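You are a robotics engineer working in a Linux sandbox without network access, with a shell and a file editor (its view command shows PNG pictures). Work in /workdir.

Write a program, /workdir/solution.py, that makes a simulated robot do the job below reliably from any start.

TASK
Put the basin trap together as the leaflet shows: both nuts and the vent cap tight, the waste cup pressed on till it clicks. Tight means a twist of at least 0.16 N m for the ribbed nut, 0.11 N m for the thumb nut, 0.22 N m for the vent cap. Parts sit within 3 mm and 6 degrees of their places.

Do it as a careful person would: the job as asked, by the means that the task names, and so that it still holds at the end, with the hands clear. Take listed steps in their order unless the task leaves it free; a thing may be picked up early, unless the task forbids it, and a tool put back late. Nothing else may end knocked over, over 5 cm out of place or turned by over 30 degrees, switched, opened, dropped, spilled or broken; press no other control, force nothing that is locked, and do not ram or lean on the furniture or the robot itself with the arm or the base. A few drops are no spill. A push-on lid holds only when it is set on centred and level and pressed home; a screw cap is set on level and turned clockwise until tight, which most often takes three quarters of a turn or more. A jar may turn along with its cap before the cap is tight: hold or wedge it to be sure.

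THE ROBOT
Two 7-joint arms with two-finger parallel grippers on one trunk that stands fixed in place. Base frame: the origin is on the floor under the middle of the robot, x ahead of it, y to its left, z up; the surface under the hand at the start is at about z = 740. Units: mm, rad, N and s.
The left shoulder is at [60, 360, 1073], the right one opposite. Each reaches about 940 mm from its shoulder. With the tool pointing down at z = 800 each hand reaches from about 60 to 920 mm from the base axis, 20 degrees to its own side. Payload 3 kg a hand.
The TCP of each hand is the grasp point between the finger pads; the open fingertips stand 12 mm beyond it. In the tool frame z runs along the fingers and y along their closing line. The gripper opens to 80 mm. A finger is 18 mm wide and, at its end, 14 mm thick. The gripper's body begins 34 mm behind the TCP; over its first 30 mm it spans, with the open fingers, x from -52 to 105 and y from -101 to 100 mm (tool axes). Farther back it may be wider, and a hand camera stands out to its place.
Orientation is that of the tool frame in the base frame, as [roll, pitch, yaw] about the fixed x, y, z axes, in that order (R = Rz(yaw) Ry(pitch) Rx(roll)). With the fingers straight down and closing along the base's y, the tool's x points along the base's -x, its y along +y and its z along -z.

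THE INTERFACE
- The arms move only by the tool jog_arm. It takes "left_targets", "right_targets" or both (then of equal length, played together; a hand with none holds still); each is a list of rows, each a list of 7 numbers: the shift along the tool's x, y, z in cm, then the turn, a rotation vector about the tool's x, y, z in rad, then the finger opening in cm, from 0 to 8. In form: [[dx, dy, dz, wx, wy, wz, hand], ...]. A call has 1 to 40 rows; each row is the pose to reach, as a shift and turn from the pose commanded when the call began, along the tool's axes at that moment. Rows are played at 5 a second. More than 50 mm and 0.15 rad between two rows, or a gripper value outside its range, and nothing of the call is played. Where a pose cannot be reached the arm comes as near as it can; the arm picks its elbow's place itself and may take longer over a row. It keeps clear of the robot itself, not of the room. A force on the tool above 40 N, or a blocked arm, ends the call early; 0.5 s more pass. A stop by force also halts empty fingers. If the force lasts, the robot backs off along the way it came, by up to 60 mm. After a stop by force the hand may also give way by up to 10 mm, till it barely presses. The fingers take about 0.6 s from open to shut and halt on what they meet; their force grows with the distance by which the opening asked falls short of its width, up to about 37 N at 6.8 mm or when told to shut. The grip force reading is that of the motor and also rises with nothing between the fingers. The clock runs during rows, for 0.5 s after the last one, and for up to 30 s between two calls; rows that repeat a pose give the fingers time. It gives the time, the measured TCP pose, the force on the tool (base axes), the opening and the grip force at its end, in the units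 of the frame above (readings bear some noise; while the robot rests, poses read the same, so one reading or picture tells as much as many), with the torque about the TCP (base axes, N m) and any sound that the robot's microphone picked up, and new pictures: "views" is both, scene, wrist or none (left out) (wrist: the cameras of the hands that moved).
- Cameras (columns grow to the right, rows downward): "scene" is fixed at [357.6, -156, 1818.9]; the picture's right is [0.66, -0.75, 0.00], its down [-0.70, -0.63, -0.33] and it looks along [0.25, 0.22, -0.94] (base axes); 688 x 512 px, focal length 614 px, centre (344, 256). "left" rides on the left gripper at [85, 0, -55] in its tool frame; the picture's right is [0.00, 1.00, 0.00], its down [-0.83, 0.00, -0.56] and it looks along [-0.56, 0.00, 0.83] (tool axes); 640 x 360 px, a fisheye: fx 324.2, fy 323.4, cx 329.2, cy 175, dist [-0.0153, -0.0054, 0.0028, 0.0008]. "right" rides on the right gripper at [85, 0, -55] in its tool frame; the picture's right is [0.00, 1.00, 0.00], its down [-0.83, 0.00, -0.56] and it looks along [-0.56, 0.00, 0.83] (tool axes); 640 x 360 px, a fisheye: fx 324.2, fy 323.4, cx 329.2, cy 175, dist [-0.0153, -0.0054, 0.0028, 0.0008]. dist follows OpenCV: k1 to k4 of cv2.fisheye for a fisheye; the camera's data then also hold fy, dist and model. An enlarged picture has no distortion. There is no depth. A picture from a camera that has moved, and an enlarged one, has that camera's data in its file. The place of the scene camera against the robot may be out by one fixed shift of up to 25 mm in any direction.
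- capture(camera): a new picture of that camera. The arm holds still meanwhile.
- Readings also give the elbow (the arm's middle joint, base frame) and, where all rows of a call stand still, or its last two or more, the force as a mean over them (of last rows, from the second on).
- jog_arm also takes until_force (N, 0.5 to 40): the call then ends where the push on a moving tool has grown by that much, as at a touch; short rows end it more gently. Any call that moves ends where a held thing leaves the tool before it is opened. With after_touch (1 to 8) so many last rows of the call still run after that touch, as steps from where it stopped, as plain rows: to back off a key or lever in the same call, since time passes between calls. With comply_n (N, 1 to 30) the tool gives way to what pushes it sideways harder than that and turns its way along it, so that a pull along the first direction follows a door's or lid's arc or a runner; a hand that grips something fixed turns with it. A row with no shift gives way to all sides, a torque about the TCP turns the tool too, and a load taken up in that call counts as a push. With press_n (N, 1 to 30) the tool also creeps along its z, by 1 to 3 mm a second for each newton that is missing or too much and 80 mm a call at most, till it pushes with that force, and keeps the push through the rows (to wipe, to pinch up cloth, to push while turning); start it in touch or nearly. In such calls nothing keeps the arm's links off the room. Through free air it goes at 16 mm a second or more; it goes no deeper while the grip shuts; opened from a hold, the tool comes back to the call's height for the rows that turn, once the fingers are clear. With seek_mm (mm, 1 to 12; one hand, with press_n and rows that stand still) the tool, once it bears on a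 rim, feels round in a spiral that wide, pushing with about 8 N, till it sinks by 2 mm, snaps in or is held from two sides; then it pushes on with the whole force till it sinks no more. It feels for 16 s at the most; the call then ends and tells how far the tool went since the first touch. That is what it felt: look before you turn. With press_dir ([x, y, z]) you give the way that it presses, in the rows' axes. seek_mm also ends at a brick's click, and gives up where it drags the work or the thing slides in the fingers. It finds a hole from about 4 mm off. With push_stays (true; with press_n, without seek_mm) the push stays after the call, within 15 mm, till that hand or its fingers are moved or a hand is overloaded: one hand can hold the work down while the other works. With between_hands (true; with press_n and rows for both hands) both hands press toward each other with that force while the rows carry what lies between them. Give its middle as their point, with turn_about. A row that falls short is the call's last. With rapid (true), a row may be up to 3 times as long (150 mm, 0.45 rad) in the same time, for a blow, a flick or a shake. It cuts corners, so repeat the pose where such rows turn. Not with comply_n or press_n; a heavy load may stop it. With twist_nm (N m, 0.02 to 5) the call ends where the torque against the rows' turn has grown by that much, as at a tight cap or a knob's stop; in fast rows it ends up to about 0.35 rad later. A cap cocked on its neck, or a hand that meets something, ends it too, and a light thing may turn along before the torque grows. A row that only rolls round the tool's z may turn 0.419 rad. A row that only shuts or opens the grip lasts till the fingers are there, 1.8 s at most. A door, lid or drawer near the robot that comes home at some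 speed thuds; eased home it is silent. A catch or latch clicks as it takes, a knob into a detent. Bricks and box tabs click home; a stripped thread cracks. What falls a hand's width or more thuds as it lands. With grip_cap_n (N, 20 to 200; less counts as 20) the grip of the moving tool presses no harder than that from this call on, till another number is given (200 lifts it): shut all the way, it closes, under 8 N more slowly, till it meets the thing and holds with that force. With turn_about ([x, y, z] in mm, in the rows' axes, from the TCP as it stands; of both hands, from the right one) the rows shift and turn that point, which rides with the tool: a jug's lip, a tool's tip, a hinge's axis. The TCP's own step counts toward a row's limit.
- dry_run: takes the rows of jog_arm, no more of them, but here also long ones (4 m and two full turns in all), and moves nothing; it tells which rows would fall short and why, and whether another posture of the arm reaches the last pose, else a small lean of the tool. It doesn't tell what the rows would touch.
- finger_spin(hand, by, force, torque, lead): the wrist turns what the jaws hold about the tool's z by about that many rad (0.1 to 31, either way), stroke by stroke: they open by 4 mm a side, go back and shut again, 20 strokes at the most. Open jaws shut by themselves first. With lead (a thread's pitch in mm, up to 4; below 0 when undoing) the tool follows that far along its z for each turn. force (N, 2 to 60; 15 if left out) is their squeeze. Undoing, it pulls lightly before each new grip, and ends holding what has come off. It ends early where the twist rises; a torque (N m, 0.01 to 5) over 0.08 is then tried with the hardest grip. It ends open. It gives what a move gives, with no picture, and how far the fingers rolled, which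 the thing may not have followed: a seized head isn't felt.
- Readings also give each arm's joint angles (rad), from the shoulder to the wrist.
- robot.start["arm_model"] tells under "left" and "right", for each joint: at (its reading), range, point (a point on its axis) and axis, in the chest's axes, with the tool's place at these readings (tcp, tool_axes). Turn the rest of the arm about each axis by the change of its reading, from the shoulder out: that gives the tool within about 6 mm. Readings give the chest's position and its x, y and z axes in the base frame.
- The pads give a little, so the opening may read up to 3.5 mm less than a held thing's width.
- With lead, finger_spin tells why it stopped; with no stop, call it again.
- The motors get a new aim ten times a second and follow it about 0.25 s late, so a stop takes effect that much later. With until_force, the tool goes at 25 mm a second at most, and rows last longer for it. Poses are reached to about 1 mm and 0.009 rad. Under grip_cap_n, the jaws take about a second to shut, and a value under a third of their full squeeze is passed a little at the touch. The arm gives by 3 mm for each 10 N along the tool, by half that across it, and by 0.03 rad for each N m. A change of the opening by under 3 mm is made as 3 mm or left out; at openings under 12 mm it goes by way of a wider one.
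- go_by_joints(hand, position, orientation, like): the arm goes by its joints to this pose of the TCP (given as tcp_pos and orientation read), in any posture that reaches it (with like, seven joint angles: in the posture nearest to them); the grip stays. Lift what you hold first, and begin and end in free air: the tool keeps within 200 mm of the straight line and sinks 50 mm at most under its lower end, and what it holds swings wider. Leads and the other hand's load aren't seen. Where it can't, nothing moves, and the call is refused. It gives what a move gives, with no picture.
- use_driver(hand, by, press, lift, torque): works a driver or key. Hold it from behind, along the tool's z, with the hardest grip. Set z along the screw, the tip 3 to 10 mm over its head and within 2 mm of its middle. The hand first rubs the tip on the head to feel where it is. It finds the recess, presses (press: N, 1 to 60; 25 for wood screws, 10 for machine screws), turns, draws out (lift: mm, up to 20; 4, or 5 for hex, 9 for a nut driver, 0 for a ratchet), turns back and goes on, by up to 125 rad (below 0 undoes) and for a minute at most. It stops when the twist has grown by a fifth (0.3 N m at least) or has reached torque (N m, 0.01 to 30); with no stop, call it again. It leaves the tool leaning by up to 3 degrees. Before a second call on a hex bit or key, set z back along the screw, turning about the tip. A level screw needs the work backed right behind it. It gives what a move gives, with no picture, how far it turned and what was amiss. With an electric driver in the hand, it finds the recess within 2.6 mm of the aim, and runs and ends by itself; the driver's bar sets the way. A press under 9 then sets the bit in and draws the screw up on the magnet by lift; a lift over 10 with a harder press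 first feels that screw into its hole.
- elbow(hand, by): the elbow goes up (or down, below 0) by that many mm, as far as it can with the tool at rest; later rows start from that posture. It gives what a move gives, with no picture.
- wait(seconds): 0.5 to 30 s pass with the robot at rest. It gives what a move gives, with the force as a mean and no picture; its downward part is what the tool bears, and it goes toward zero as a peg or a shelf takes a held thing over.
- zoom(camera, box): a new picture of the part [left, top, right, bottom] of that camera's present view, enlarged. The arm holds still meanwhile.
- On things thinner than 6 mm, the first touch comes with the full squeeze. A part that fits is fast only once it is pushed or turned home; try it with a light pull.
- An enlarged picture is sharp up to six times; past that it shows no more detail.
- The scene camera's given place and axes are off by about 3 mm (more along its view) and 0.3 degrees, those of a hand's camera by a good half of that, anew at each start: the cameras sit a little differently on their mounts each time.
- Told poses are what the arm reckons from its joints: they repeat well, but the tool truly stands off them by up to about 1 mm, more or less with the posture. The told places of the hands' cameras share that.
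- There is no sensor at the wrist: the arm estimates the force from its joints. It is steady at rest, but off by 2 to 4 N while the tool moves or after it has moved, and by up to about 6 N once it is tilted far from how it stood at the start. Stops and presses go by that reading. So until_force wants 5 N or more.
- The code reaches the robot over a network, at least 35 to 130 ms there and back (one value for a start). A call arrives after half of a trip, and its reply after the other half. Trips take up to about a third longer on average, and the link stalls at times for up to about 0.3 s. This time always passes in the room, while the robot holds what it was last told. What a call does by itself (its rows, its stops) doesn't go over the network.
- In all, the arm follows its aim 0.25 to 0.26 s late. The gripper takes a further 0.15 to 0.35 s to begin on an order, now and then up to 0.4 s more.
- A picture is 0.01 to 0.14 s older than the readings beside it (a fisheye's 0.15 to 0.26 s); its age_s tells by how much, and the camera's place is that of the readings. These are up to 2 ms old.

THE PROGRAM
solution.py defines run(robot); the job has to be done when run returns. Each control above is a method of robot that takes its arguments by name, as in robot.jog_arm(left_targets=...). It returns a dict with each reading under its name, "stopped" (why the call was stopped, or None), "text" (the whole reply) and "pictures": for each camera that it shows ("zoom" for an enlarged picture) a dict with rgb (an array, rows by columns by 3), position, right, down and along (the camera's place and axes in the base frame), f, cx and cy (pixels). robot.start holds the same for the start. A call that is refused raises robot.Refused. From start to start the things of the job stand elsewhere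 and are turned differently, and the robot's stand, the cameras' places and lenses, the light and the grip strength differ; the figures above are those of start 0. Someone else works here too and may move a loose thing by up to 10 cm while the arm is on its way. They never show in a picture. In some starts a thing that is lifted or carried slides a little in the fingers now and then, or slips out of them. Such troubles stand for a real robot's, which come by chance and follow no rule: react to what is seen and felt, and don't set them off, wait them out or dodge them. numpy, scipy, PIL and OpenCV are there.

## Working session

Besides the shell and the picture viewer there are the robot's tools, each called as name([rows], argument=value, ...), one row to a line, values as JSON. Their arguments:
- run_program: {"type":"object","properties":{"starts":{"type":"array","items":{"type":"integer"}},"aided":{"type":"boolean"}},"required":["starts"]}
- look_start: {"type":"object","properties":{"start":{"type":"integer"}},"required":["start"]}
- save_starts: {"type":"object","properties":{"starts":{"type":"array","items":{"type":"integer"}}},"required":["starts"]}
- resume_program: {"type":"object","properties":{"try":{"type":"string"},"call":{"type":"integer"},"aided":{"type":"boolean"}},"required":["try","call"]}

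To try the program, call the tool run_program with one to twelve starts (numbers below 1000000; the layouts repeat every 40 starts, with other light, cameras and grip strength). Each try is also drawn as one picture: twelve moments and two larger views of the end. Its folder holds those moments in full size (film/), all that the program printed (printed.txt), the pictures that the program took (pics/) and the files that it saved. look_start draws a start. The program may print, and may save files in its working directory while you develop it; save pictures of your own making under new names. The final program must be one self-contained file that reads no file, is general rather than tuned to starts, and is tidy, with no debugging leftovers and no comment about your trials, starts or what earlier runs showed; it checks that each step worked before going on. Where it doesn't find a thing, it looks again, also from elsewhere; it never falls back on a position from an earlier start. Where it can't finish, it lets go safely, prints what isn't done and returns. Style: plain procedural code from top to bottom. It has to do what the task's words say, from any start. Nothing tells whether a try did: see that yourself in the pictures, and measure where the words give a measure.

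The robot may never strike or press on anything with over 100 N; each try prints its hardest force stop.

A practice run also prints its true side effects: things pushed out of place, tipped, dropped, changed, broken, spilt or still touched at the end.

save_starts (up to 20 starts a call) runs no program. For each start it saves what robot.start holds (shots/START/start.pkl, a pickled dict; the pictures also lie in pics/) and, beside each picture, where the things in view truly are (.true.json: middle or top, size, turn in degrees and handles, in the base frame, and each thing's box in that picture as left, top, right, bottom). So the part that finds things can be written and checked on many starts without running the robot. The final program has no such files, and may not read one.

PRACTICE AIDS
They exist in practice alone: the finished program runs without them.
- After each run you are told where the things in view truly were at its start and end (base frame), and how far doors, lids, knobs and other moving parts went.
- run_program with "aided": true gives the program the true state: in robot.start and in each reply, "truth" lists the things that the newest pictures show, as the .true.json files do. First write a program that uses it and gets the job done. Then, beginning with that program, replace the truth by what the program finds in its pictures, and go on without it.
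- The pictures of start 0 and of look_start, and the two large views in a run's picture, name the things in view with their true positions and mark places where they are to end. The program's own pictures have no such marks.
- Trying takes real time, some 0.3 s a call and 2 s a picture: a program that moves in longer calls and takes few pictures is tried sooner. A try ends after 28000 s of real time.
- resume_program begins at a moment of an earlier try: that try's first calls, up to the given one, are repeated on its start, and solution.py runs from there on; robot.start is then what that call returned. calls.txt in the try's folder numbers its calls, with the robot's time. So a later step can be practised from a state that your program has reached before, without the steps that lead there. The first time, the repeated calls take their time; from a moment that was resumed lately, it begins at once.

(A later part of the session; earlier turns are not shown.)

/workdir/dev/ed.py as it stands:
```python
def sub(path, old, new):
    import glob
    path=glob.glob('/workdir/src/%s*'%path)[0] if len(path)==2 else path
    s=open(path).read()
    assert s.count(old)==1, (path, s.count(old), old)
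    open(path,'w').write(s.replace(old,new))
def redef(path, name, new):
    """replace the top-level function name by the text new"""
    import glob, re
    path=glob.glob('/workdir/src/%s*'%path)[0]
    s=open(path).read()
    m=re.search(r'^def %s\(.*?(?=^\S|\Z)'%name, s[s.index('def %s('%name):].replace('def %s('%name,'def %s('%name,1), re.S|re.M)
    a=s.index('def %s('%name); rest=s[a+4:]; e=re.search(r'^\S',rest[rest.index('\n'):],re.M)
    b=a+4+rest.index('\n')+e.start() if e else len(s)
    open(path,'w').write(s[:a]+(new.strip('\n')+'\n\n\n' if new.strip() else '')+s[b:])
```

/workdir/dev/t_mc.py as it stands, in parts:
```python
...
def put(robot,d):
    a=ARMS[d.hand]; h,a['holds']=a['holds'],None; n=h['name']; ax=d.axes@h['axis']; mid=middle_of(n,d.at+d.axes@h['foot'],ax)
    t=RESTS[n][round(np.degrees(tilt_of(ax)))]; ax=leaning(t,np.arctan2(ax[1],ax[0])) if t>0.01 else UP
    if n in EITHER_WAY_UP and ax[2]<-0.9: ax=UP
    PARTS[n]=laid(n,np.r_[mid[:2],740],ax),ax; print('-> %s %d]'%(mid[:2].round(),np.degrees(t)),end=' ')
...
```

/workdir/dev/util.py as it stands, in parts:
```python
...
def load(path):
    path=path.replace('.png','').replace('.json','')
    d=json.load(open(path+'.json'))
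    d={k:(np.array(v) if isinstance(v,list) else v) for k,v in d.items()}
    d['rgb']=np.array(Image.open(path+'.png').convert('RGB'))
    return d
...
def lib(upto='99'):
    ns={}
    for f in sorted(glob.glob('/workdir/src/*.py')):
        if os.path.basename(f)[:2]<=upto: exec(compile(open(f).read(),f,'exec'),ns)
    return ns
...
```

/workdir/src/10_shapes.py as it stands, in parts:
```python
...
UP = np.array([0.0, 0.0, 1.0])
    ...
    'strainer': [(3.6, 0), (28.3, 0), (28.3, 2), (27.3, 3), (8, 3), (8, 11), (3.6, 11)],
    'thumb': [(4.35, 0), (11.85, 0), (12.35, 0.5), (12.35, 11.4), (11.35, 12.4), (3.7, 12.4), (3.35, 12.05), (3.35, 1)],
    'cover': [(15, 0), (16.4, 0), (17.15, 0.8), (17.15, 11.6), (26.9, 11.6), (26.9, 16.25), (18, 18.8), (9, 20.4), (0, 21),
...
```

```bash
cd /workdir; sed -i 's/EITHER_WAY_UP/RINGS/g' dev/t_mc.py; cat > /tmp/t.py <<'EOF'
import sys; sys.path.insert(0,'dev')
from util import *
import pickle,cv2,glob
L=lib(); UP=L['UP']; H=12.4
np.set_printoptions(suppress=True,precision=1,linewidth=200)
ims=[]
for f in sorted(glob.glob('runs/03[7-9]*/fit_*_thumb.pkl')):
    d=pickle.load(open(f,'rb'))
    if d['who'] not in('check_load','in_place','set_on'): continue
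    p=dict(d['pic']); p['rgb']=cv2.imdecode(p['rgb'],1); p['hidden']=cv2.imdecode(p['hidden'],0)
    o=L['fit_part'](p,'thumb',d['foot'],d['axis'],d['sideways'],**d['k'])
    print(f[5:24],d['who'],o.foot-d['out'][0],'%.2f %.0f'%(o.share,o.support),'old %.2f %.0f'%d['out'][2:], np.degrees(L['tilt_of'](o.axis)).round(1))
EOF
timeout 500 python3 /tmp/t.py
```

```text
037_start47/fit_054 check_load [-0.1 -1.6 -0.9] 0.98 30 old 0.98 30 0.7
037_start47/fit_056 in_place [ 0.1  0.2 -0.2] 0.80 31 old 0.90 38 0.5
037_start47/fit_059 set_on [ 0.  0. -0.] 0.83 33 old 0.88 37 0.0
038_start42/fit_062 check_load [ 0.2  1.8 -1.1] 0.96 29 old 0.98 30 0.8
038_start42/fit_064 in_place [ 0.1  0.5 -0.4] 0.83 32 old 0.90 38 0.4
038_start42/fit_067 set_on [ 0.   0.1 -0.1] 0.78 28 old 0.87 34 0.0
038_start45/fit_071 check_load [ 0.   1.8 -1. ] 0.98 30 old 0.98 31 1.1
038_start45/fit_073 in_place [-0.   0.2 -0.2] 0.82 35 old 0.94 43 0.0
038_start45/fit_076 set_on [ 0.  -0.1 -0.1] 0.76 28 old 0.84 34 0.0
038_start46/fit_080 check_load [ 0.5 -1.7 -1.1] 0.94 27 old 1.00 31 1.1
038_start46/fit_082 in_place [ 0.1  0.3 -0.3] 0.84 34 old 0.89 39 0.2
038_start46/fit_085 set_on [ 0.  -0.1 -0.1] 0.79 30 old 0.83 32 0.0
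038_start48/fit_053 check_load [ 0.5  1.8 -1.1] 0.96 29 old 0.98 30 1.1
038_start48/fit_055 in_place [ 0.   0.1 -0.1] 0.82 32 old 0.86 34 0.1
038_start48/fit_058 set_on [ 0.   0.1 -0.2] 0.81 30 old 0.89 37 0.0
038_start49/fit_065 check_load [ 0.2  1.8 -1.1] 0.96 29 old 1.00 31 1.1
038_start49/fit_067 in_place [ 0.1  0.6 -0.5] 0.94 43 old 0.94 41 0.5
038_start49/fit_070 set_on [ 0.  -0.1 -0.1] 0.83 34 old 0.85 34 0.0
038_start51/fit_081 check_load [ 0.1  1.9 -1.1] 0.98 30 old 1.00 31 0.9
038_start51/fit_083 in_place [ 0.   0.2 -0.2] 0.82 34 old 0.95 44 0.0
038_start51/fit_086 set_on [ 0.  -0.1 -0.1] 0.79 31 old 0.84 34 0.0
039_start41/fit_187 check_load [ 0.5  1.8 -1.1] 0.98 31 old 1.00 31 1.2
039_start41/fit_189 in_place [ 0.1  0.7 -0.6] 0.87 37 old 0.92 41 0.7
039_start41/fit_192 set_on [ 0.   0.1 -0.1] 0.85 33 old 0.90 37 0.0
039_start44/fit_051 check_load [ 0.5  1.7 -1.1] 0.98 30 old 0.98 31 1.2
039_start44/fit_053 in_place [ 0.1  0.6 -0.5] 0.79 31 old 0.91 40 0.5
039_start44/fit_056 set_on [ 0.   0.1 -0.1] 0.81 31 old 0.93 39 0.0
039_start52/fit_059 check_load [ 0.4 -1.7 -1. ] 0.96 28 old 0.96 29 1.1
039_start52/fit_061 in_place [ 0.   0.2 -0.1] 0.78 30 old 0.93 42 0.1
039_start52/fit_064 set_on [ 0.  0. -0.] 0.78 28 old 0.90 37 0.0
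039_start54/fit_051 check_load [ 0.4  1.7 -1. ] 0.96 31 old 0.98 31 1.0
039_start54/fit_053 in_place [ 0.   0.3 -0.2] 0.83 33 old 0.94 41 0.4
039_start54/fit_056 set_on [-0. -0.  0.] 0.88 37 old 0.94 42 0.0
039_start55/fit_061 check_load [ 0.7 -1.7 -1.1] 0.98 30 old 0.99 31 0.5
039_start55/fit_063 in_place [ 0.1  0.2 -0.2] 0.77 29 old 0.93 42 0.3
039_start55/fit_066 set_on [-0.  0. -0.] 0.79 29 old 0.92 39 0.0
039_start56/fit_058 check_load [ 0.7 -1.7 -1.1] 0.94 27 old 1.00 31 0.8
039_start56/fit_060 in_place [ 0.   0.2 -0.2] 0.80 31 old 0.91 39 0.2
039_start56/fit_063 set_on [ 0.  0. -0.] 0.81 30 old 0.89 35 0.0
039_start59/fit_051 check_load [ 0.8 -1.6 -1.1] 0.97 30 old 1.00 31 0.9
039_start59/fit_053 in_place [ 0.1  0.3 -0.3] 0.84 34 old 0.93 40 0.2
039_start59/fit_056 set_on [ 0. -0. -0.] 0.78 31 old 0.84 36 0.0
039_start83/fit_059 check_load [ 0.5  1.8 -1.1] 0.98 30 old 1.00 32 1.2
039_start83/fit_061 in_place [ 0.1  0.4 -0.4] 0.80 32 old 0.92 40 0.3
039_start83/fit_064 set_on [ 0.  0. -0.] 0.83 30 old 0.90 36 0.0
```

```bash
cd /workdir; python3 - <<'EOF'
import sys; sys.path.insert(0,'dev')
from ed import *
sub('10',"[(4.35, 0), (11.85, 0), (12.35, 0.5), (12.35, 11.4), (11.35, 12.4), (3.7, 12.4), (3.35, 12.05), (3.35, 1)]",
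"[(4.35, 0), (11.85, 0), (12.35, 0.6), (12.35, 11), (11.35, 12), (3.7, 12), (3.35, 11.65), (3.35, 1)]")
EOF
timeout 500 python3 /tmp/t.py | awk 'NR<=24'
```

```text
037_start47/fit_054 check_load [-0.  -0.   0.4] 1.00 32 old 0.98 30 0.1
037_start47/fit_056 in_place [-0.  -0.   0.4] 0.90 38 old 0.90 38 0.3
037_start47/fit_059 set_on [0.  0.  0.4] 0.88 37 old 0.88 37 0.0
038_start42/fit_062 check_load [0.  0.1 0.3] 1.00 32 old 0.98 30 0.3
038_start42/fit_064 in_place [-0.  -0.   0.4] 0.91 39 old 0.90 38 0.4
038_start42/fit_067 set_on [0.  0.  0.4] 0.87 34 old 0.87 34 0.0
038_start45/fit_071 check_load [0.  0.1 0.4] 0.98 32 old 0.98 31 0.2
038_start45/fit_073 in_place [-0.   0.   0.4] 0.92 42 old 0.94 43 0.2
038_start45/fit_076 set_on [-0.   0.   0.4] 0.84 34 old 0.84 34 0.0
038_start46/fit_080 check_load [ 0.  -0.1  0.3] 1.00 32 old 1.00 31 0.4
038_start46/fit_082 in_place [ 0.  -0.   0.4] 0.89 38 old 0.89 39 0.1
038_start46/fit_085 set_on [ 0.  -0.   0.4] 0.81 32 old 0.83 32 0.0
038_start48/fit_053 check_load [0.  0.1 0.3] 0.98 31 old 0.98 30 0.3
038_start48/fit_055 in_place [ 0.  -0.   0.4] 0.86 33 old 0.86 34 0.2
038_start48/fit_058 set_on [0.  0.  0.4] 0.88 36 old 0.89 37 0.0
038_start49/fit_065 check_load [0.  0.1 0.3] 1.00 32 old 1.00 31 0.3
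038_start49/fit_067 in_place [-0.   0.   0.4] 0.94 41 old 0.94 41 0.5
038_start49/fit_070 set_on [ 0.  -0.   0.4] 0.83 33 old 0.85 34 0.0
038_start51/fit_081 check_load [0.  0.1 0.3] 1.00 32 old 1.00 31 0.3
038_start51/fit_083 in_place [-0.   0.   0.4] 0.92 42 old 0.95 44 0.2
038_start51/fit_086 set_on [ 0.  -0.   0.4] 0.84 34 old 0.84 34 0.0
039_start41/fit_187 check_load [0.  0.1 0.3] 1.00 32 old 1.00 31 0.5
039_start41/fit_189 in_place [-0.   0.   0.4] 0.92 41 old 0.92 41 0.4
039_start41/fit_192 set_on [-0.   0.   0.4] 0.90 36 old 0.90 37 0.0
```

```bash
cd /workdir; for d in runs/038_start4[2569] runs/039_start98 runs/039_start55; do echo "#### $d"; awk '/== mount gasket/{f=1} /== mount strainer/{f=0} f' $d/log.txt | grep -v "examine" | cut -c1-200 | sed -n '1,200p' | grep -E "set_on|let_go|in_place|press_down.*until|search|TROUBLE|take" | head -34; done
```

```text
#### runs/038_start42
[266 t705] take<fetch  l [578.6 296.4 783.7] w 17.6 F [-0.5  1.  -1.6]  
[267 t706] take<fetch  l [578.9 296.1 769.2] w 17.6 F [ 0.7  0.3 -1.5] {'until_force': 5} ['TOUCH']
[268 t708] take<fetch  l [578.4 297.  770.2] w 17.6 F [-0.2 -0.2 -1.3]  
[269 t709] take<fetch  l [578.4 296.7 770.2] w 7.5 F [ 0.4 -0.4 -2. ]  
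[270 t710] take<fetch  l [578.3 296.8 795.1] w 7.5 F [ 1.  -1.8 -1.1]  
[273 t715]   FIT 55 set_on cup [539.58  15.03 900.55] d(tool) [ 0.   0.  -0.4] tilt [0.2 0.2] up 0 share 0.88 sup 55 col 0.89  true [541.0, 15.0, 934.0] tilt 0
[274 t718] set_on<mount  l [563.   19.2 983.4] w 7.5 F [-0.8 -0.1 -1.3]  
[275 t720] set_on<mount  l [563.9  18.7 957.6] w 7.5 F [-0.4 -0.1 -0.7] {'until_force': 6} ['TOUCH']
[276 t722] let_go<set_on  l [565.8  19.1 958.2] w 16.5 F [-0.4 -0.2 -0.3]  
[277 t724] let_go<set_on  l [565.6  19.4 992.8] w 16.5 F [ 0.9 -0.5 -2.3]  
[277 t724] == in_place left gasket
[279 t726]   FIT 56 in_place gasket [540.63  15.88 939.96] d(tool) [-0.3  1.6 -0.6] tilt [0.3 0.3] up 0 share 0.92 sup 66 col 0.85  true [542.0, 15.0, 943.0] tilt 0
#### runs/038_start45
[227 t631] take<fetch  l [682.4 385.  783.4] w 17.4 F [-0.1  1.  -0.2]  
[228 t633] take<fetch  l [682.9 385.  769.4] w 17.4 F [0.4 1.  1. ] {'until_force': 5} ['TOUCH']
[229 t634] take<fetch  l [683.2 385.  770.6] w 17.4 F [-0.4  0.3  1.3]  
[230 t636] take<fetch  l [682.9 384.9 770.5] w 7.8 F [-0.7  1.4 -0.6]  
[231 t637] take<fetch  l [682.8 385.  796. ] w 7.8 F [-1.  -0.9  0.5]  
[234 t642]   FIT 44 set_on cup [590.17 165.23 900.38] d(tool) [ 0.4  0.5 -0.3] tilt [0. 0.] up 0 share 0.87 sup 48 col 0.90  true [590.0, 164.0, 934.0] tilt 0
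[235 t644] set_on<mount  l [613.  174.2 985.5] w 7.8 F [ 0.5 -0.3  0.7]  
[236 t647] set_on<mount  l [612.5 174.7 957.5] w 7.8 F [0.4 2.3 3.5] {'until_force': 6} 
[237 t649] let_go<set_on  l [615.4 175.5 957.8] w 15.4 F [1.4 2.3 5.2]  
[238 t650] let_go<set_on  l [613.9 175.5 990.1] w 15.7 F [ 0.6 -1.  -0.4]  
[238 t650] == in_place left gasket
[241 t653]   FIT 45 in_place gasket [591.7  166.34 942.3 ] d(tool) [-0.4  2.  -3. ] tilt [-0.6  5.4] up 5 share 0.92 sup 58 col 0.86  true [592.0, 166.0, 945.0] tilt 5
[241 t653] !! TROUBLE in mount the black gasket is not where it should be
[241 t653] == search gasket
[247 t668] press_down<mount  l [589.6 164.4 961. ] w 44.9 F [-0.5  0.6  0.6] {'until_force': 6} ['TOUCH']
[251 t679] press_down<mount  l [590.5 165.1 958.4] w 44.9 F [0.1 0.4 0.3] {'until_force': 6} ['TOUCH']
[252 t680] == in_place left gasket
[254 t684]   FIT 58 in_place gasket [591.38 165.71 939.67] d(tool) [-0.8  1.5 -0.4] tilt [0.4 0. ] up 0 share 0.92 sup 60 col 0.86  true [592.0, 165.0, 943.0] tilt 0
#### runs/038_start46
[259 t736] take<fetch  l [739.4 262.5 782.9] w 17.7 F [-0.2 -0.1  1.9]  
[260 t738] take<fetch  l [740.1 262.6 768.9] w 17.7 F [-1.4 -0.7  2.6] {'until_force': 5} ['TOUCH']
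[261 t739] take<fetch  l [740.2 261.2 770.1] w 17.7 F [-1.  -0.6  1.4]  
[262 t740] take<fetch  l [740.6 261.7 770.4] w 7.5 F [-1.1 -1.5  0.2]  
[263 t742] take<fetch  l [740.1 261.9 795.5] w 7.5 F [-1.6 -1.6 -0.1]  
[266 t746]   FIT 73 set_on cup [639.91  64.49 899.94] d(tool) [-0.   0.4  0.2] tilt [0.4 0. ] up 0 share 0.90 sup 58 col 0.89  true [640.0, 65.0, 934.0] tilt 0
[267 t749] set_on<mount  l [662.6  71.7 984.8] w 7.4 F [-0.8 -0.7  1.8]  
[268 t752] set_on<mount  l [663.1  71.7 956.9] w 7.4 F [-1.4  0.4  3.8] {'until_force': 6} ['TOUCH']
[269 t754] let_go<set_on  l [665.3  72.5 957.6] w 16.4 F [-1.6 -0.1  3.6]  
[270 t755] let_go<set_on  l [664.6  72.1 991.7] w 16.4 F [-1.3 -1.3  0.9]  
[270 t755] == in_place left gasket
[273 t758]   FIT 74 in_place gasket [640.45  64.68 939.81] d(tool) [-0.3  0.9 -0.5] tilt [-0.1  0. ] up 0 share 0.95 sup 73 col 0.83  true [641.0, 65.0, 943.0] tilt 0
#### runs/038_start49
[245 t687] take<fetch  l [585.4 292.3 783.6] w 18.0 F [ 0.   1.9 -0.3]  
[246 t689] take<fetch  l [585.2 292.5 769.6] w 18.0 F [0.9 1.2 0.1] {'until_force': 5} ['TOUCH']
[247 t690] take<fetch  l [585.7 291.7 770.5] w 18.0 F [ 1.   1.8 -1.2]  
[248 t692] take<fetch  l [585.7 291.7 771.4] w 7.9 F [ 1.   1.5 -1.1]  
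[249 t693] take<fetch  l [585.1 292.4 796. ] w 7.9 F [ 0.4  2.8 -1.1]  
[252 t698]   FIT 45 set_on cup [539.65  14.29 900.53] d(tool) [ 0.3  0.  -0.4] tilt [0.2 0.2] up 0 share 0.90 sup 58 col 0.89  true [540.0, 15.0, 934.0] tilt 0
[253 t700] set_on<mount  l [563.6  17.  983.9] w 7.9 F [0.4 2.4 0.6]  
[254 t703] set_on<mount  l [564.7  16.9 957.8] w 7.9 F [0.3 1.5 5.1] {'until_force': 6} 
[255 t705] let_go<set_on  l [567.2  17.8 957.7] w 15.8 F [1.  1.9 5.1]  
[256 t706] let_go<set_on  l [566.4  17.4 989.8] w 15.8 F [ 0.6  1.6 -1.1]  
[256 t706] == in_place left gasket
[259 t709]   FIT 46 in_place gasket [540.87  14.33 942.29] d(tool) [-1.   1.7 -3. ] tilt [-2.8  4.7] up 5 share 0.96 sup 67 col 0.87  true [542.0, 14.0, 945.0] tilt 5
[259 t709] !! TROUBLE in mount the black gasket is not where it should be
[259 t709] == search gasket
[265 t724] press_down<mount  l [539.4  13.6 961.8] w 43.6 F [ 0.2  2.2 -1.6] {'until_force': 6} ['TOUCH']
[269 t734] press_down<mount  l [539.8  13.9 958.6] w 43.6 F [ 0.2  2.5 -0.4] {'until_force': 6} ['TOUCH']
[270 t736] == in_place left gasket
[272 t740]   FIT 59 in_place gasket [540.25  14.38 940.03] d(tool) [-0.8  1.1 -0.7] tilt [ 0.  -0.1] up 0 share 0.94 sup 72 col 0.84  true [541.0, 15.0, 943.0] tilt 0
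#### runs/039_start98
[267 t760] take<fetch  l [795.  335.6 783.2] w 18.2 F [-1.2  0.   2.8]  
[268 t762] take<fetch  l [795.6 336.3 768.9] w 18.2 F [-0.2  1.1  3.8] {'until_force': 5} ['TOUCH']
[269 t763] take<fetch  l [795.4 336.2 769.9] w 18.2 F [-0.1  0.7  3.3]  
[270 t765] take<fetch  l [795.4 336.3 769.9] w 7.0 F [0.9 0.7 2.4]  
[271 t766] take<fetch  l [795.4 336.3 795.4] w 7.0 F [ 1.9  1.3 -0.9]  
[275 t771]   FIT 49 set_on cup [791.47 116.75 900.42] d(tool) [-0.3  0.1 -0.3] tilt [-0.2  0.2] up 0 share 0.89 sup 55 col 0.88  true [790.0, 116.0, 934.0] tilt 0
[276 t774] set_on<mount  l [797.5 139.  984.1] w 7.0 F [0.4 2.5 3.2]  
[277 t777] set_on<mount  l [797.7 139.  957.2] w 7.0 F [-0.3  0.8  5. ] {'until_force': 6} ['TOUCH']
[278 t778] let_go<set_on  l [798.8 141.1 957.7] w 16.0 F [0.  0.9 4.6]  
[279 t780] let_go<set_on  l [798.6 140.8 991.8] w 16.0 F [0.4 0.5 2. ]  
[279 t780] == in_place left gasket
[282 t784]   FIT 50 in_place gasket [792.13 121.   942.5 ] d(tool) [ 3.   3.3 -3.2] tilt [5.1 4.5] up 7 share 0.98 sup 78 col 0.84  true [791.0, 120.0, 946.0] tilt 7
[282 t784] !! TROUBLE in mount the black gasket is not where it should be
[282 t784] == search gasket
[288 t801] take<fetch  l [783.1 143.3 970. ] w 17.3 F [1.9 0.8 2.1]  
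[289 t802] take<fetch  l [783.5 142.9 957.4] w 17.3 F [0.4 1.1 1.9] {'until_force': 5} ['TOUCH']
[290 t804] take<fetch  l [783.5 143.  957.4] w 17.3 F [0.5 1.  1.9]  
[291 t805] take<fetch  l [782.4 143.  986.3] w 17.3 F [0.5 2.5 0.6]  
[291 t805] !! TROUBLE in mount the black gasket is not where it should be
[291 t805] == search gasket
[297 t823] take<fetch  l [783.6 142.4 970.5] w 17.0 F [1.  0.5 2. ]  
[298 t824] take<fetch  l [783.7 142.9 957.5] w 17.0 F [0.2 0.6 3.4] {'until_force': 5} ['TOUCH']
[299 t826] take<fetch  l [783.7 142.8 957.5] w 17.0 F [0.2 0.5 3.2]  
[300 t827] take<fetch  l [783.4 142.7 987.6] w 17.0 F [1.4 0.5 0.4]  
[300 t827] !! TROUBLE in mount the black gasket is not where it should be
[300 t827] == search gasket
[306 t846] press_down<mount  l [791.2 115.4 962.8] w 44.2 F [-0.4  1.5  4.1] {'until_force': 6} ['TOUCH']
[310 t856] press_down<mount  l [791.5 116.3 962.9] w 44.2 F [1.  0.  3.3] {'until_force': 6} ['TOUCH']
[311 t858] == in_place left gasket
[313 t862]   FIT 89 in_place gasket [792.09 120.85 942.35] d(tool) [ 2.9  3.3 -3. ] tilt [5.3 4.7] up 7 share 0.98 sup 79 col 0.85  true [791.0, 120.0, 946.0] tilt 7
[313 t862] == search gasket
[319 t876] take<fetch  l [783.5 142.6 969.9] w 17.0 F [-1.6  1.8  2.3]  
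[320 t878] take<fetch  l [783.4 142.6 957.7] w 17.0 F [-0.4  2.2  3.6] {'until_force': 5} ['TOUCH']
[321 t879] take<fetch  l [783.5 142.5 957.7] w 17.0 F [-0.4  2.2  3.5]  
#### runs/039_start55
[250 t698] take<fetch  l [777.2 312.6 783.7] w 18.0 F [ 0.5  0.2 -0.3]  
[251 t699] take<fetch  l [777.5 312.5 769.6] w 18.0 F [ 2.   0.7 -0.5] {'until_force': 5} ['TOUCH']
[252 t701] take<fetch  l [777.  312.2 770.9] w 18.0 F [ 1.4  0.8 -0.8]  
[253 t702] take<fetch  l [777.2 312.2 771.1] w 8.0 F [ 1.6  0.9 -0.8]  
[254 t704] take<fetch  l [776.9 312.2 795.9] w 7.8 F [ 0.6  0.9 -1.2]  
[258 t709]   FIT 54 set_on cup [690.6  115.77 900.61] d(tool) [ 0.6  0.1 -0.5] tilt [0.2 0. ] up 0 share 0.88 sup 54 col 0.88  true [690.0, 115.0, 934.0] tilt 0
[259 t712] set_on<mount  l [712.5 125.1 986.2] w 8.0 F [ 0.8  0.4 -0.5]  
[260 t714] set_on<mount  l [712.4 124.9 957.8] w 8.0 F [0.  0.6 3.2] {'until_force': 6} 
[261 t716] let_go<set_on  l [714.6 126.  958.4] w 16.0 F [-0.2 -0.2  2.1]  
[262 t717] let_go<set_on  l [714.2 126.  992. ] w 16.0 F [ 2.   0.7 -0.4]  
[262 t717] == in_place left gasket
[265 t720]   FIT 55 in_place gasket [691.23 116.3  939.96] d(tool) [-0.2  1.2 -0.7] tilt [-0.3 -0.1] up 0 share 0.95 sup 74 col 0.84  true [691.0, 116.0, 943.0] tilt 0
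```

```bash
cd /workdir; for d in runs/039_start41 runs/038_start51 runs/038_start46 runs/039_start55; do echo "#### $d"; awk '/== mount washer/{f=1} /== mount nut/{f=0} f' $d/log.txt | grep -v "examine" | cut -c1-200 | grep -E "set_on|let_go|in_place|press_down.*until|TROUBLE|take|aim_at|check_load|  ->" | head -64; done
```

```text
#### runs/039_start41
[82 t201]   FIT 15 aim_at washer [632.2   77.8  756.52] d(tool) [-1.8 -1.5  0.5] tilt [ 0.3 -0.2] up 0 share 0.99 sup 66 col 0.86  true [631.0, 79.0, 761.0] tilt 0
[83 t202] take<fetch  l [648.3  84.5 784. ] w 15.4 F [-0.5  2.4  2.3]  
[84 t204] take<fetch  l [648.8  84.  769.9] w 15.4 F [-0.6  1.5  3.1] {'until_force': 5} ['TOUCH']
[85 t205] take<fetch  l [649.4  84.4 771.2] w 15.4 F [0.2 1.1 1.6]  
[86 t208] take<fetch  l [649.   83.9 771.3] w 5.1 F [-0.3  1.3  1.6]  
[87 t209] take<fetch  l [648.3  83.8 796.9] w 5.1 F [-1.1  1.  -2. ]  
[90 t213]   FIT 16 check_load washer [593.23 -35.42 959.53] d(tool) [-1.2  1.5  0.7] tilt [ 0.4 -0.1] up 6 share 1.00 sup 48 col 0.89  true [592.0, -34.0, 964.0] tilt 6
[91 t213]   FIT 17 set_on pipe [591.88 -35.39 834.55] d(tool) [-0.1  0.2 -0. ] tilt [-0.3  6.3] up 0 share 0.96 sup 44 col 0.96  true [591.0, -35.0, 877.0] tilt 0
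[92 t216] set_on<mount  l [605.  -31.9 942.1] w 5.1 F [-0.2  1.6  1.6]  
[93 t218] set_on<mount  l [604.8 -31.8 937. ] w 5.1 F [0.8 1.4 2.4]  
[94 t218] set_on<mount  l [606.5 -31.7 936.1] w 5.1 F [0.3 1.6 3.6]  
[95 t219] set_on<mount  l [606.6 -32.2 933.4] w 5.1 F [-0.6  2.6  4.8] {'until_force': 6} 
[96 t220] set_on<mount  l [607.7 -31.7 933. ] w 5.1 F [-0.8  0.6  2.5]  
[97 t222] let_go<set_on  l [607.7 -31.7 933. ] w 18.2 F [-1.   1.8  1.1]  
[98 t224] let_go<set_on  l [607.4 -31.6 967.6] w 18.2 F [-1.1  1.4 -0.6]  
[98 t224] == in_place left washer
[100 t227]   FIT 18 in_place washer [590.45 -32.55 860.03] d(tool) [3.1 0.  5. ] tilt [-7.3  0.5] up 7 share 0.71 sup 4 col 0.01  true [590.0, -35.0, 917.0] tilt 17
[100 t227]   -> False
[100 t227] !! TROUBLE in mount the blue washer is not where it should be
[103 t230]   -> (array([590.43, -36.19, 912.39]), array([0.27, 0.11, 0.96]))
[106 t247] press_down<mount  l [591.8 -35.7 939.2] w 34.6 F [-0.7  2.5  2.2] {'until_force': 6} ['TOUCH']
[111 t256] press_down<mount  l [591.9 -35.3 936. ] w 34.6 F [-0.4  0.2  2.7] {'until_force': 6} ['TOUCH']
[112 t256] == in_place left washer
[115 t262]   FIT 45 in_place washer [590.32 -32.88 859.8 ] d(tool) [ 2.8 -0.2  5.2] tilt [-7.4  1.4] up 8 share 0.71 sup 5 col 0.01  true [591.0, -34.0, 917.0] tilt 17
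[115 t262]   -> False
[118 t266]   -> (array([590.41, -35.94, 912.61]), array([0.29, 0.06, 0.96]))
[120 t278]   FIT 72 aim_at washer [590.13 -36.09 913.04] d(tool) [-0.1 -0.4 -0.3] tilt [-0.1 -0.4] up 17 share 0.99 sup 57 col 0.92  true [591.0, -34.0, 917.0] tilt 17
[121 t280] take<fetch  l [577.4 -39.1 944.8] w 20.5 F [-0.8  1.1  1.9]  
[122 t281] take<fetch  l [577.9 -39.3 926.2] w 20.3 F [0.1 1.  2.2] {'until_force': 5} 
[123 t282] take<fetch  l [578.1 -39.1 931.1] w 20.3 F [-1.   0.7 -0.8]  
[124 t284] take<fetch  l [578.3 -39.1 931.5] w 8.4 F [0.2 1.3 1.2]  
[125 t286] take<fetch  l [578.3 -39.1 931.5] w 20.3 F [-0.6  0.8  0.4]  
[126 t287] take<fetch  l [577.7 -39.3 956.5] w 20.3 F [-1.  -0.2  0. ]  
[126 t287] !! TROUBLE in mount the blue washer is not where it should be
[129 t290]   -> (array([589.89, -36.48, 912.69]), array([0.29, 0.09, 0.95]))
[131 t302]   FIT 99 aim_at washer [590.24 -37.01 912.71] d(tool) [-0.6  0.2 -0.1] tilt [0.7 0.1] up 18 share 0.98 sup 55 col 0.90  true [590.0, -35.0, 917.0] tilt 18
[132 t304] take<fetch  l [578.7 -40.9 944.2] w 19.9 F [ 0.2 -0.6  2.5]  
[133 t305] take<fetch  l [578.1 -41.7 926.5] w 19.9 F [-1.6 -0.8  1.8] {'until_force': 5} 
[134 t306] take<fetch  l [578.1 -41.5 931.3] w 19.9 F [-1.5 -0.4 -0.6]  
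[135 t308] take<fetch  l [578.6 -41.1 931.7] w 8.4 F [1.4 2.1 0.5]  
[136 t310] take<fetch  l [578.6 -41.2 931.7] w 20.3 F [0.5 0.8 1.1]  
[137 t311] take<fetch  l [578.4 -41.6 956.6] w 20.3 F [-0.8 -0.5 -0.7]  
[137 t311] !! TROUBLE in mount the blue washer is not where it should be
[140 t314]   -> (array([589.97, -36.44, 911.77]), array([0.3 , 0.1 , 0.95]))
[142 t327]   FIT 126 aim_at washer [590.11 -36.38 912.5 ] d(tool) [ 0.  -0.1 -0.7] tilt [-0.1 -0.3] up 18 share 0.98 sup 56 col 0.92  true [590.0, -35.0, 916.0] tilt 18
[143 t329] take<fetch  l [578.9 -40.8 943.4] w 19.8 F [-0.7  0.5  2.6]  
[144 t330] take<fetch  l [578.3 -41.5 925.6] w 19.8 F [0.9 0.8 2.8] {'until_force': 5} 
[145 t332] take<fetch  l [578.6 -41.4 930.3] w 19.8 F [ 0.  -0.1  0.5]  
[146 t333] take<fetch  l [579.2 -40.9 930.9] w 8.6 F [0.6 0.4 0.4]  
[147 t335] take<fetch  l [579.2 -40.9 930.9] w 20.5 F [-0.1  0.   0.1]  
[148 t336] take<fetch  l [578.7 -41.1 955.6] w 20.5 F [-0.8  0.4  0.9]  
[148 t336] !! TROUBLE in mount the blue washer is not where it should be
[151 t339]   -> (array([591.81, -37.24, 864.24]), array([-0.,  0.,  1.]))
[154 t361] press_down<mount  l [592.  -35.1 886.4] w 35.0 F [-0.1  1.6  2.3] {'until_force': 6} ['TOUCH']
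[158 t374] press_down<mount  l [592.4 -35.9 886.3] w 35.0 F [-0.7  1.7  1.4] {'until_force': 6} ['TOUCH']
[159 t375] == in_place left washer
[161 t380]   FIT 153 in_place washer [591.48 -37.05 864.34] d(tool) [-1.5  0.4  0.7] tilt [0.2 0.1] up 0 share 0.92 sup 46 col 0.87  true [591.0, -36.0, 869.0] tilt 0
[161 t380]   -> True
#### runs/038_start51
[87 t207]   FIT 15 aim_at washer [642.23 287.38 756.41] d(tool) [-1.4 -0.8  0.6] tilt [ 0.1 -0.3] up 0 share 0.99 sup 71 col 0.82  true [642.0, 287.0, 761.0] tilt 0
[88 t209] take<fetch  l [655.3 297.3 783.7] w 15.3 F [-0.2  0.2  0.5]  
[89 t211] take<fetch  l [655.3 298.3 769.5] w 15.3 F [0.3 0.2 0.5] {'until_force': 5} ['TOUCH']
[90 t212] take<fetch  l [656.2 299.6 771. ] w 15.3 F [-0.7 -0.8 -0.9]  
[91 t214] take<fetch  l [656.  298.5 771. ] w 4.9 F [-1.3 -0.8 -0.7]  
[92 t215] take<fetch  l [655.6 298.3 796.1] w 4.9 F [-0.6  0.5 -1.6]  
[94 t219]   FIT 16 check_load washer [587.34 115.91 955.25] d(tool) [-0.2 -0.9  4.3] tilt [-0.1  0.3] up 6 share 0.98 sup 49 col 0.93  true [587.0, 116.0, 960.0] tilt 6
[95 t219]   FIT 17 set_on pipe [588.86 115.39 834.44] d(tool) [-0.2  0.   0.1] tilt [-0.4  6.1] up 0 share 0.81 sup 23 col 0.96  true [590.0, 115.0, 877.0] tilt 0
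[96 t222] set_on<mount  l [602.8 121.7 945.1] w 4.7 F [ 0.   0.  -0.7]  
[97 t223] set_on<mount  l [602.5 120.2 940.4] w 4.7 F [ 0.6 -0.8 -0.1]  
[98 t224] set_on<mount  l [604.7 121.7 939.5] w 4.7 F [-1.  -1.3 -0.1]  
[99 t225] set_on<mount  l [604.1 121.3 935.7] w 4.7 F [-1.1 -1.8  0.8] {'until_force': 6} 
[100 t226] set_on<mount  l [605.  121.8 934.7] w 4.7 F [-0.8  1.9 -0.1]  
[101 t228] let_go<set_on  l [604.9 122.1 934.8] w 17.7 F [-0.8  0.3 -1. ]  
[102 t230] let_go<set_on  l [604.8 121.5 970.2] w 17.7 F [-1.4  1.2 -1.1]  
[102 t230] == in_place left washer
[104 t233]   FIT 18 in_place washer [588.09 118.29 859.75] d(tool) [ 3.2 -0.   5.2] tilt [-8.5  0.1] up 8 share 0.73 sup 8 col 0.02  true [589.0, 115.0, 916.0] tilt 15
[104 t233]   -> False
[104 t233] !! TROUBLE in mount the blue washer is not where it should be
[107 t236]   -> (array([589.54, 115.23, 911.08]), array([-0.23, -0.11,  0.97]))
[110 t254] press_down<mount  l [589.  114.5 885.8] w 34.8 F [ 0.1 -0.1  1. ] {'until_force': 6} ['TOUCH']
[115 t268] press_down<mount  l [588.9 115.2 886. ] w 34.8 F [-0.3  0.7 -0.4] {'until_force': 6} ['TOUCH']
[116 t270] == in_place left washer
[119 t276]   FIT 45 in_place washer [590.08 115.55 864.15] d(tool) [-0.1  0.9  0.8] tilt [ 0.1 -0.1] up 0 share 0.99 sup 48 col 0.92  true [591.0, 116.0, 869.0] tilt 0
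[119 t276]   -> True
#### runs/038_start46
[98 t235]   FIT 16 aim_at washer [708.86 170.47 755.94] d(tool) [-1.8  0.   1.1] tilt [ 0.  -0.2] up 0 share 0.99 sup 68 col 0.90  true [709.0, 171.0, 761.0] tilt 0
[99 t237] take<fetch  l [723.5 179.7 783.6] w 15.6 F [ 0.7 -1.8  1.5]  
[100 t239] take<fetch  l [723.7 180.5 769. ] w 15.6 F [ 0.6 -1.7  1.8] {'until_force': 5} ['TOUCH']
[101 t240] take<fetch  l [723.7 179.2 769.9] w 15.6 F [ 0.1 -0.4  0.8]  
[102 t242] take<fetch  l [724.  179.5 771.1] w 5.1 F [ 0.  -0.5  2.8]  
[103 t244] take<fetch  l [723.9 179.9 795.6] w 5.2 F [-0.4 -0.5  0.4]  
[106 t248]   FIT 17 check_load washer [638.02  64.22 958.23] d(tool) [-0.9 -0.6  0.6] tilt [-0.1 -0.1] up 6 share 0.98 sup 44 col 0.89  true [638.0, 65.0, 963.0] tilt 6
[107 t248]   FIT 18 set_on pipe [639.05  64.76 834.05] d(tool) [-0.4 -0.   0.5] tilt [0.  5.9] up 0 share 0.94 sup 42 col 0.96  true [639.0, 65.0, 877.0] tilt 0
[108 t251] set_on<mount  l [653.1  69.9 941.2] w 5.2 F [-0.9 -1.4  1.3]  
[109 t253] set_on<mount  l [653.2  69.6 936.5] w 5.2 F [-1.1 -1.8  0.3]  
[110 t254] set_on<mount  l [654.2  70.4 936.9] w 5.2 F [-1.6 -1.1 -0.2]  
[111 t255] set_on<mount  l [655.   70.  932.5] w 5.2 F [-1.5 -0.8  2.2] {'until_force': 6} 
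[112 t256] set_on<mount  l [655.2  70.4 932. ] w 5.2 F [-1.2 -0.8  2.2]  
[113 t258] let_go<set_on  l [655.4  70.5 931.5] w 18.1 F [-1.1 -1.   0.1]  
[114 t260] let_go<set_on  l [655.3  70.5 966.6] w 18.1 F [-0.2 -2.5 -3.3]  
[114 t260] == in_place left washer
[116 t262]   FIT 19 in_place washer [638.58  63.8  867.39] d(tool) [-0.5 -1.2 -2.4] tilt [2.2 8. ] up 8 share 0.92 sup 44 col 0.88  true [639.0, 65.0, 872.0] tilt 8
[116 t262]   -> False
[116 t262] !! TROUBLE in mount the blue washer is not where it should be
[119 t266]   -> (array([639.07,  63.77, 866.51]), array([0., 0., 1.]))
[122 t285] press_down<mount  l [639.3  64.7 885.4] w 35.0 F [-1.8  0.3  1.4] {'until_force': 6} ['TOUCH']
[126 t298] press_down<mount  l [638.9  64.8 885.2] w 35.0 F [-1.4 -1.1  1.8] {'until_force': 6} ['TOUCH']
[127 t300] == in_place left washer
[129 t305]   FIT 46 in_place washer [638.38  63.78 864.18] d(tool) [-0.5 -1.4  0.8] tilt [-0.1 -0.3] up 0 share 0.90 sup 43 col 0.90  true [639.0, 64.0, 869.0] tilt 0
[129 t305]   -> True
#### runs/039_start55
[85 t213]   FIT 15 aim_at washer [758.22 216.56 756.49] d(tool) [ 0.9 -0.1  0.5] tilt [0.2 0.2] up 0 share 0.99 sup 74 col 0.81  true [758.0, 216.0, 761.0] tilt 0
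[86 t214] take<fetch  l [750.  232.8 783.7] w 15.6 F [ 0.6 -0.4  0.5]  
[87 t216] take<fetch  l [751.1 232.4 769.7] w 15.6 F [0.8 0.2 0.7] {'until_force': 5} ['TOUCH']
[88 t217] take<fetch  l [750.  232.9 770.4] w 15.6 F [0.8 0.6 0.2]  
[89 t220] take<fetch  l [750.3 232.9 771.5] w 5.0 F [ 0.5 -0.1  0.2]  
[90 t221] take<fetch  l [750.7 232.7 796.6] w 5.0 F [1.8 1.8 0.6]  
[93 t226]   FIT 16 check_load washer [690.87 116.43 958.87] d(tool) [0.6 1.1 0.4] tilt [-0.1 -0.1] up 6 share 0.99 sup 48 col 0.94  true [690.0, 116.0, 963.0] tilt 6
[94 t226]   FIT 17 set_on pipe [689.72 115.82 834.6 ] d(tool) [ 0.1  0.1 -0.1] tilt [-0.1  5.8] up 0 share 0.90 sup 35 col 0.97  true [689.0, 115.0, 877.0] tilt 0
[95 t229] set_on<mount  l [702.8 121.2 941.3] w 5.0 F [-0.5  0.4  1.6]  
[96 t230] set_on<mount  l [703.1 120.9 936.4] w 5.0 F [0.2 0.6 1.1]  
[97 t231] set_on<mount  l [703.7 121.7 936.3] w 5.0 F [ 0.2 -0.2  0.3]  
[98 t232] set_on<mount  l [704.4 122.2 933.2] w 5.0 F [-0.1 -0.6  2.2] {'until_force': 6} 
[99 t233] set_on<mount  l [705.2 122.9 932.8] w 5.0 F [-0.4  0.2 -0.4]  
[100 t236] let_go<set_on  l [705.2 122.9 932.9] w 18.0 F [-0.1  0.4 -1. ]  
[101 t237] let_go<set_on  l [705.1 123.  968.2] w 18.0 F [-0.1  0.2 -1.6]  
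[101 t237] == in_place left washer
[103 t240]   FIT 18 in_place washer [689.46 114.66 864.52] d(tool) [-1.  -1.   0.5] tilt [ 0.1 -0.2] up 0 share 0.86 sup 36 col 0.92  true [689.0, 114.0, 869.0] tilt 0
[103 t240]   -> True
```

```bash
cd /workdir; sed -n '/t219/,$p' runs/039_start53/log.txt | cut -c1-330 | grep -v "FIT" | head -40; cat runs/039_start53/printed.txt | tail -20
```

```text
[89 t219]   -> (array([ 723.83, -219.76,  744.46]), array([-0., -0.,  1.]))
[89 t219] == mount pipe
[94 t235] take<fetch  l [585.6 278.7 843.5] w 46.0 F [ 0.4 -1.   1.6]  
[95 t237] take<fetch  l [585.9 279.3 813.7] w 46.0 F [ 0.3 -1.4  2.7] {'until_force': 8} 
[96 t238] take<fetch  l [585.7 279.7 815.1] w 31.0 F [ 1.  -2.2  4.2]  
[97 t240] take<fetch  l [585.6 279.4 839.1] w 31.0 F [ 1.2 -0.2 -0.5]  
[101 t247] set_on<mount  l [738.1  15.3 944.2] w 31.0 F [ 1.9 -0.4  1.6]  
[102 t249] set_on<mount  l [739.1  15.5 910. ] w 31.0 F [ 1.2 -0.4  5.5] {'until_force': 6} 
[103 t251] let_go<set_on  l [738.9  15.2 909.5] w 44.0 F [ 2.3 -1.3  0.6]  
[104 t253] let_go<set_on  l [738.8  15.3 944.4] w 44.0 F [ 2.4 -1.6 -1.1]  
[104 t253] == in_place left pipe
[107 t256]   -> True
[107 t256] == mount washer
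[110 t263] take<fetch  l [815.3 155.6 784.2] w 15.0 F [ 1.9 -3.4  2.3]  
[111 t265] take<fetch  l [814.8 155.2 769.4] w 15.0 F [-0.1 -1.6  2.3] {'until_force': 5} ['TOUCH']
[112 t266] take<fetch  l [816.7 155.1 770.7] w 15.0 F [-1.4 -0.5  0.8]  
[113 t268] take<fetch  l [816.3 155.6 771.3] w 5.3 F [0.3 0.6 0.6]  
[114 t270] take<fetch  l [816.2 155.3 796.1] w 5.3 F [ 2.5 -0.9  0. ]  
[119 t278] set_on<mount  l [744.6  27.4 941.1] w 5.3 F [ 0.9 -1.8  1.8]  
[120 t279] set_on<mount  l [744.4  27.4 935.8] w 5.3 F [ 0.1 -2.2  2.1]  
[121 t280] set_on<mount  l [746.1  29.3 936.4] w 5.3 F [-0.6 -3.   1.4]  
[122 t281] set_on<mount  l [746.1  29.  933.3] w 5.3 F [-0.8 -1.7  3.7] {'until_force': 6} 
[123 t282] set_on<mount  l [746.5  29.9 932.8] w 5.3 F [ 1.1 -0.6  2.8]  
[124 t284] let_go<set_on  l [746.4  29.9 932.9] w 18.3 F [ 1.6 -0.7  0.7]  
[125 t285] let_go<set_on  l [746.4  30.1 967.3] w 18.3 F [-0.1 -1.8  0.8]  
[125 t285] == in_place left washer
[127 t289]   -> True
[127 t289] == mount nut
[131 t296] take<fetch  l [607.3   8.8 783.4] w 65.3 F [ 1.  -0.3  0.8]  
[132 t298] take<fetch  l [607.3   8.7 769.9] w 65.3 F [ 1.9 -0.4  2.5] {'until_force': 8} 
[133 t300] take<fetch  l [607.5   8.6 768.9] w 49.5 F [0.7 0.1 2.2]  
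[134 t301] take<fetch  l [608.2   9.6 794.8] w 49.5 F [ 1.  -0.4  0.7]  
[139 t309] set_on<mount  l [738.2  14.6 951.5] w 49.5 F [ 1.5  1.4 -0.2]  
[140 t313] set_on<mount  l [739.8  15.6 888.9] w 49.5 F [ 0.3 -1.2  1.1] {'until_force': 6} ['TOUCH']
[141 t330] spin<set_on finger_spin l [739.7  14.5 887.5] w 74.8 F [-0.7  0.   0.6] {'by': 3, 'torque': 0.3, 'lead': 3} ['fingers rolled: 3.002', 'strokes: 3']
[142 t333] let_go<set_on  l [739.7  14.5 887.6] w 79.9 F [-0.7  0.   0.7]  
[143 t334] let_go<set_on  l [739.6  15.2 922.6] w 79.9 F [ 0.6 -1.1  0.7]  
[146 t343] screw_tight<finish  l [738.9  14.6 885.9] w 66.0 F [1.  1.2 4. ] {'until_force': 5} ['TOUCH']
[147 t344] screw_tight<finish  l [739.9  14.9 886.3] w 50.8 F [4.2 0.6 3. ]  
[148 t420] spin<screw_tight finger_spin l [739.9  15.3 886.4] w 64.9 F [ 0.2 -1.3  1.4] {'by': 20, 'torque': 0.3} ['fingers rolled: 15.429', 'strokes: 8', 'stopped: the twist at the wrist rose to the torque asked for']
Trouble: the thumb nut slipped out of the fingers.
Trouble: the thumb nut slipped out of the fingers.
Trouble: the left hand did not get through: out of reach.
Trouble: the left hand did not get through: out of reach.
Trouble: the left hand did not get through: out of reach.
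Trouble: the left hand did not get through: out of reach.
Trouble: the left hand did not get through: out of reach.
Trouble: the left hand did not get through: out of reach.
Trouble: the left hand did not get through: out of reach.
Trouble: the left hand did not get through: out of reach.
Trouble: the left hand did not get through: out of reach.
Trouble: the left hand did not get through: out of reach.
Not mounted: valve seat, valve float, vent cap, waste cup, black gasket, strainer, thumb nut, drain cover
```

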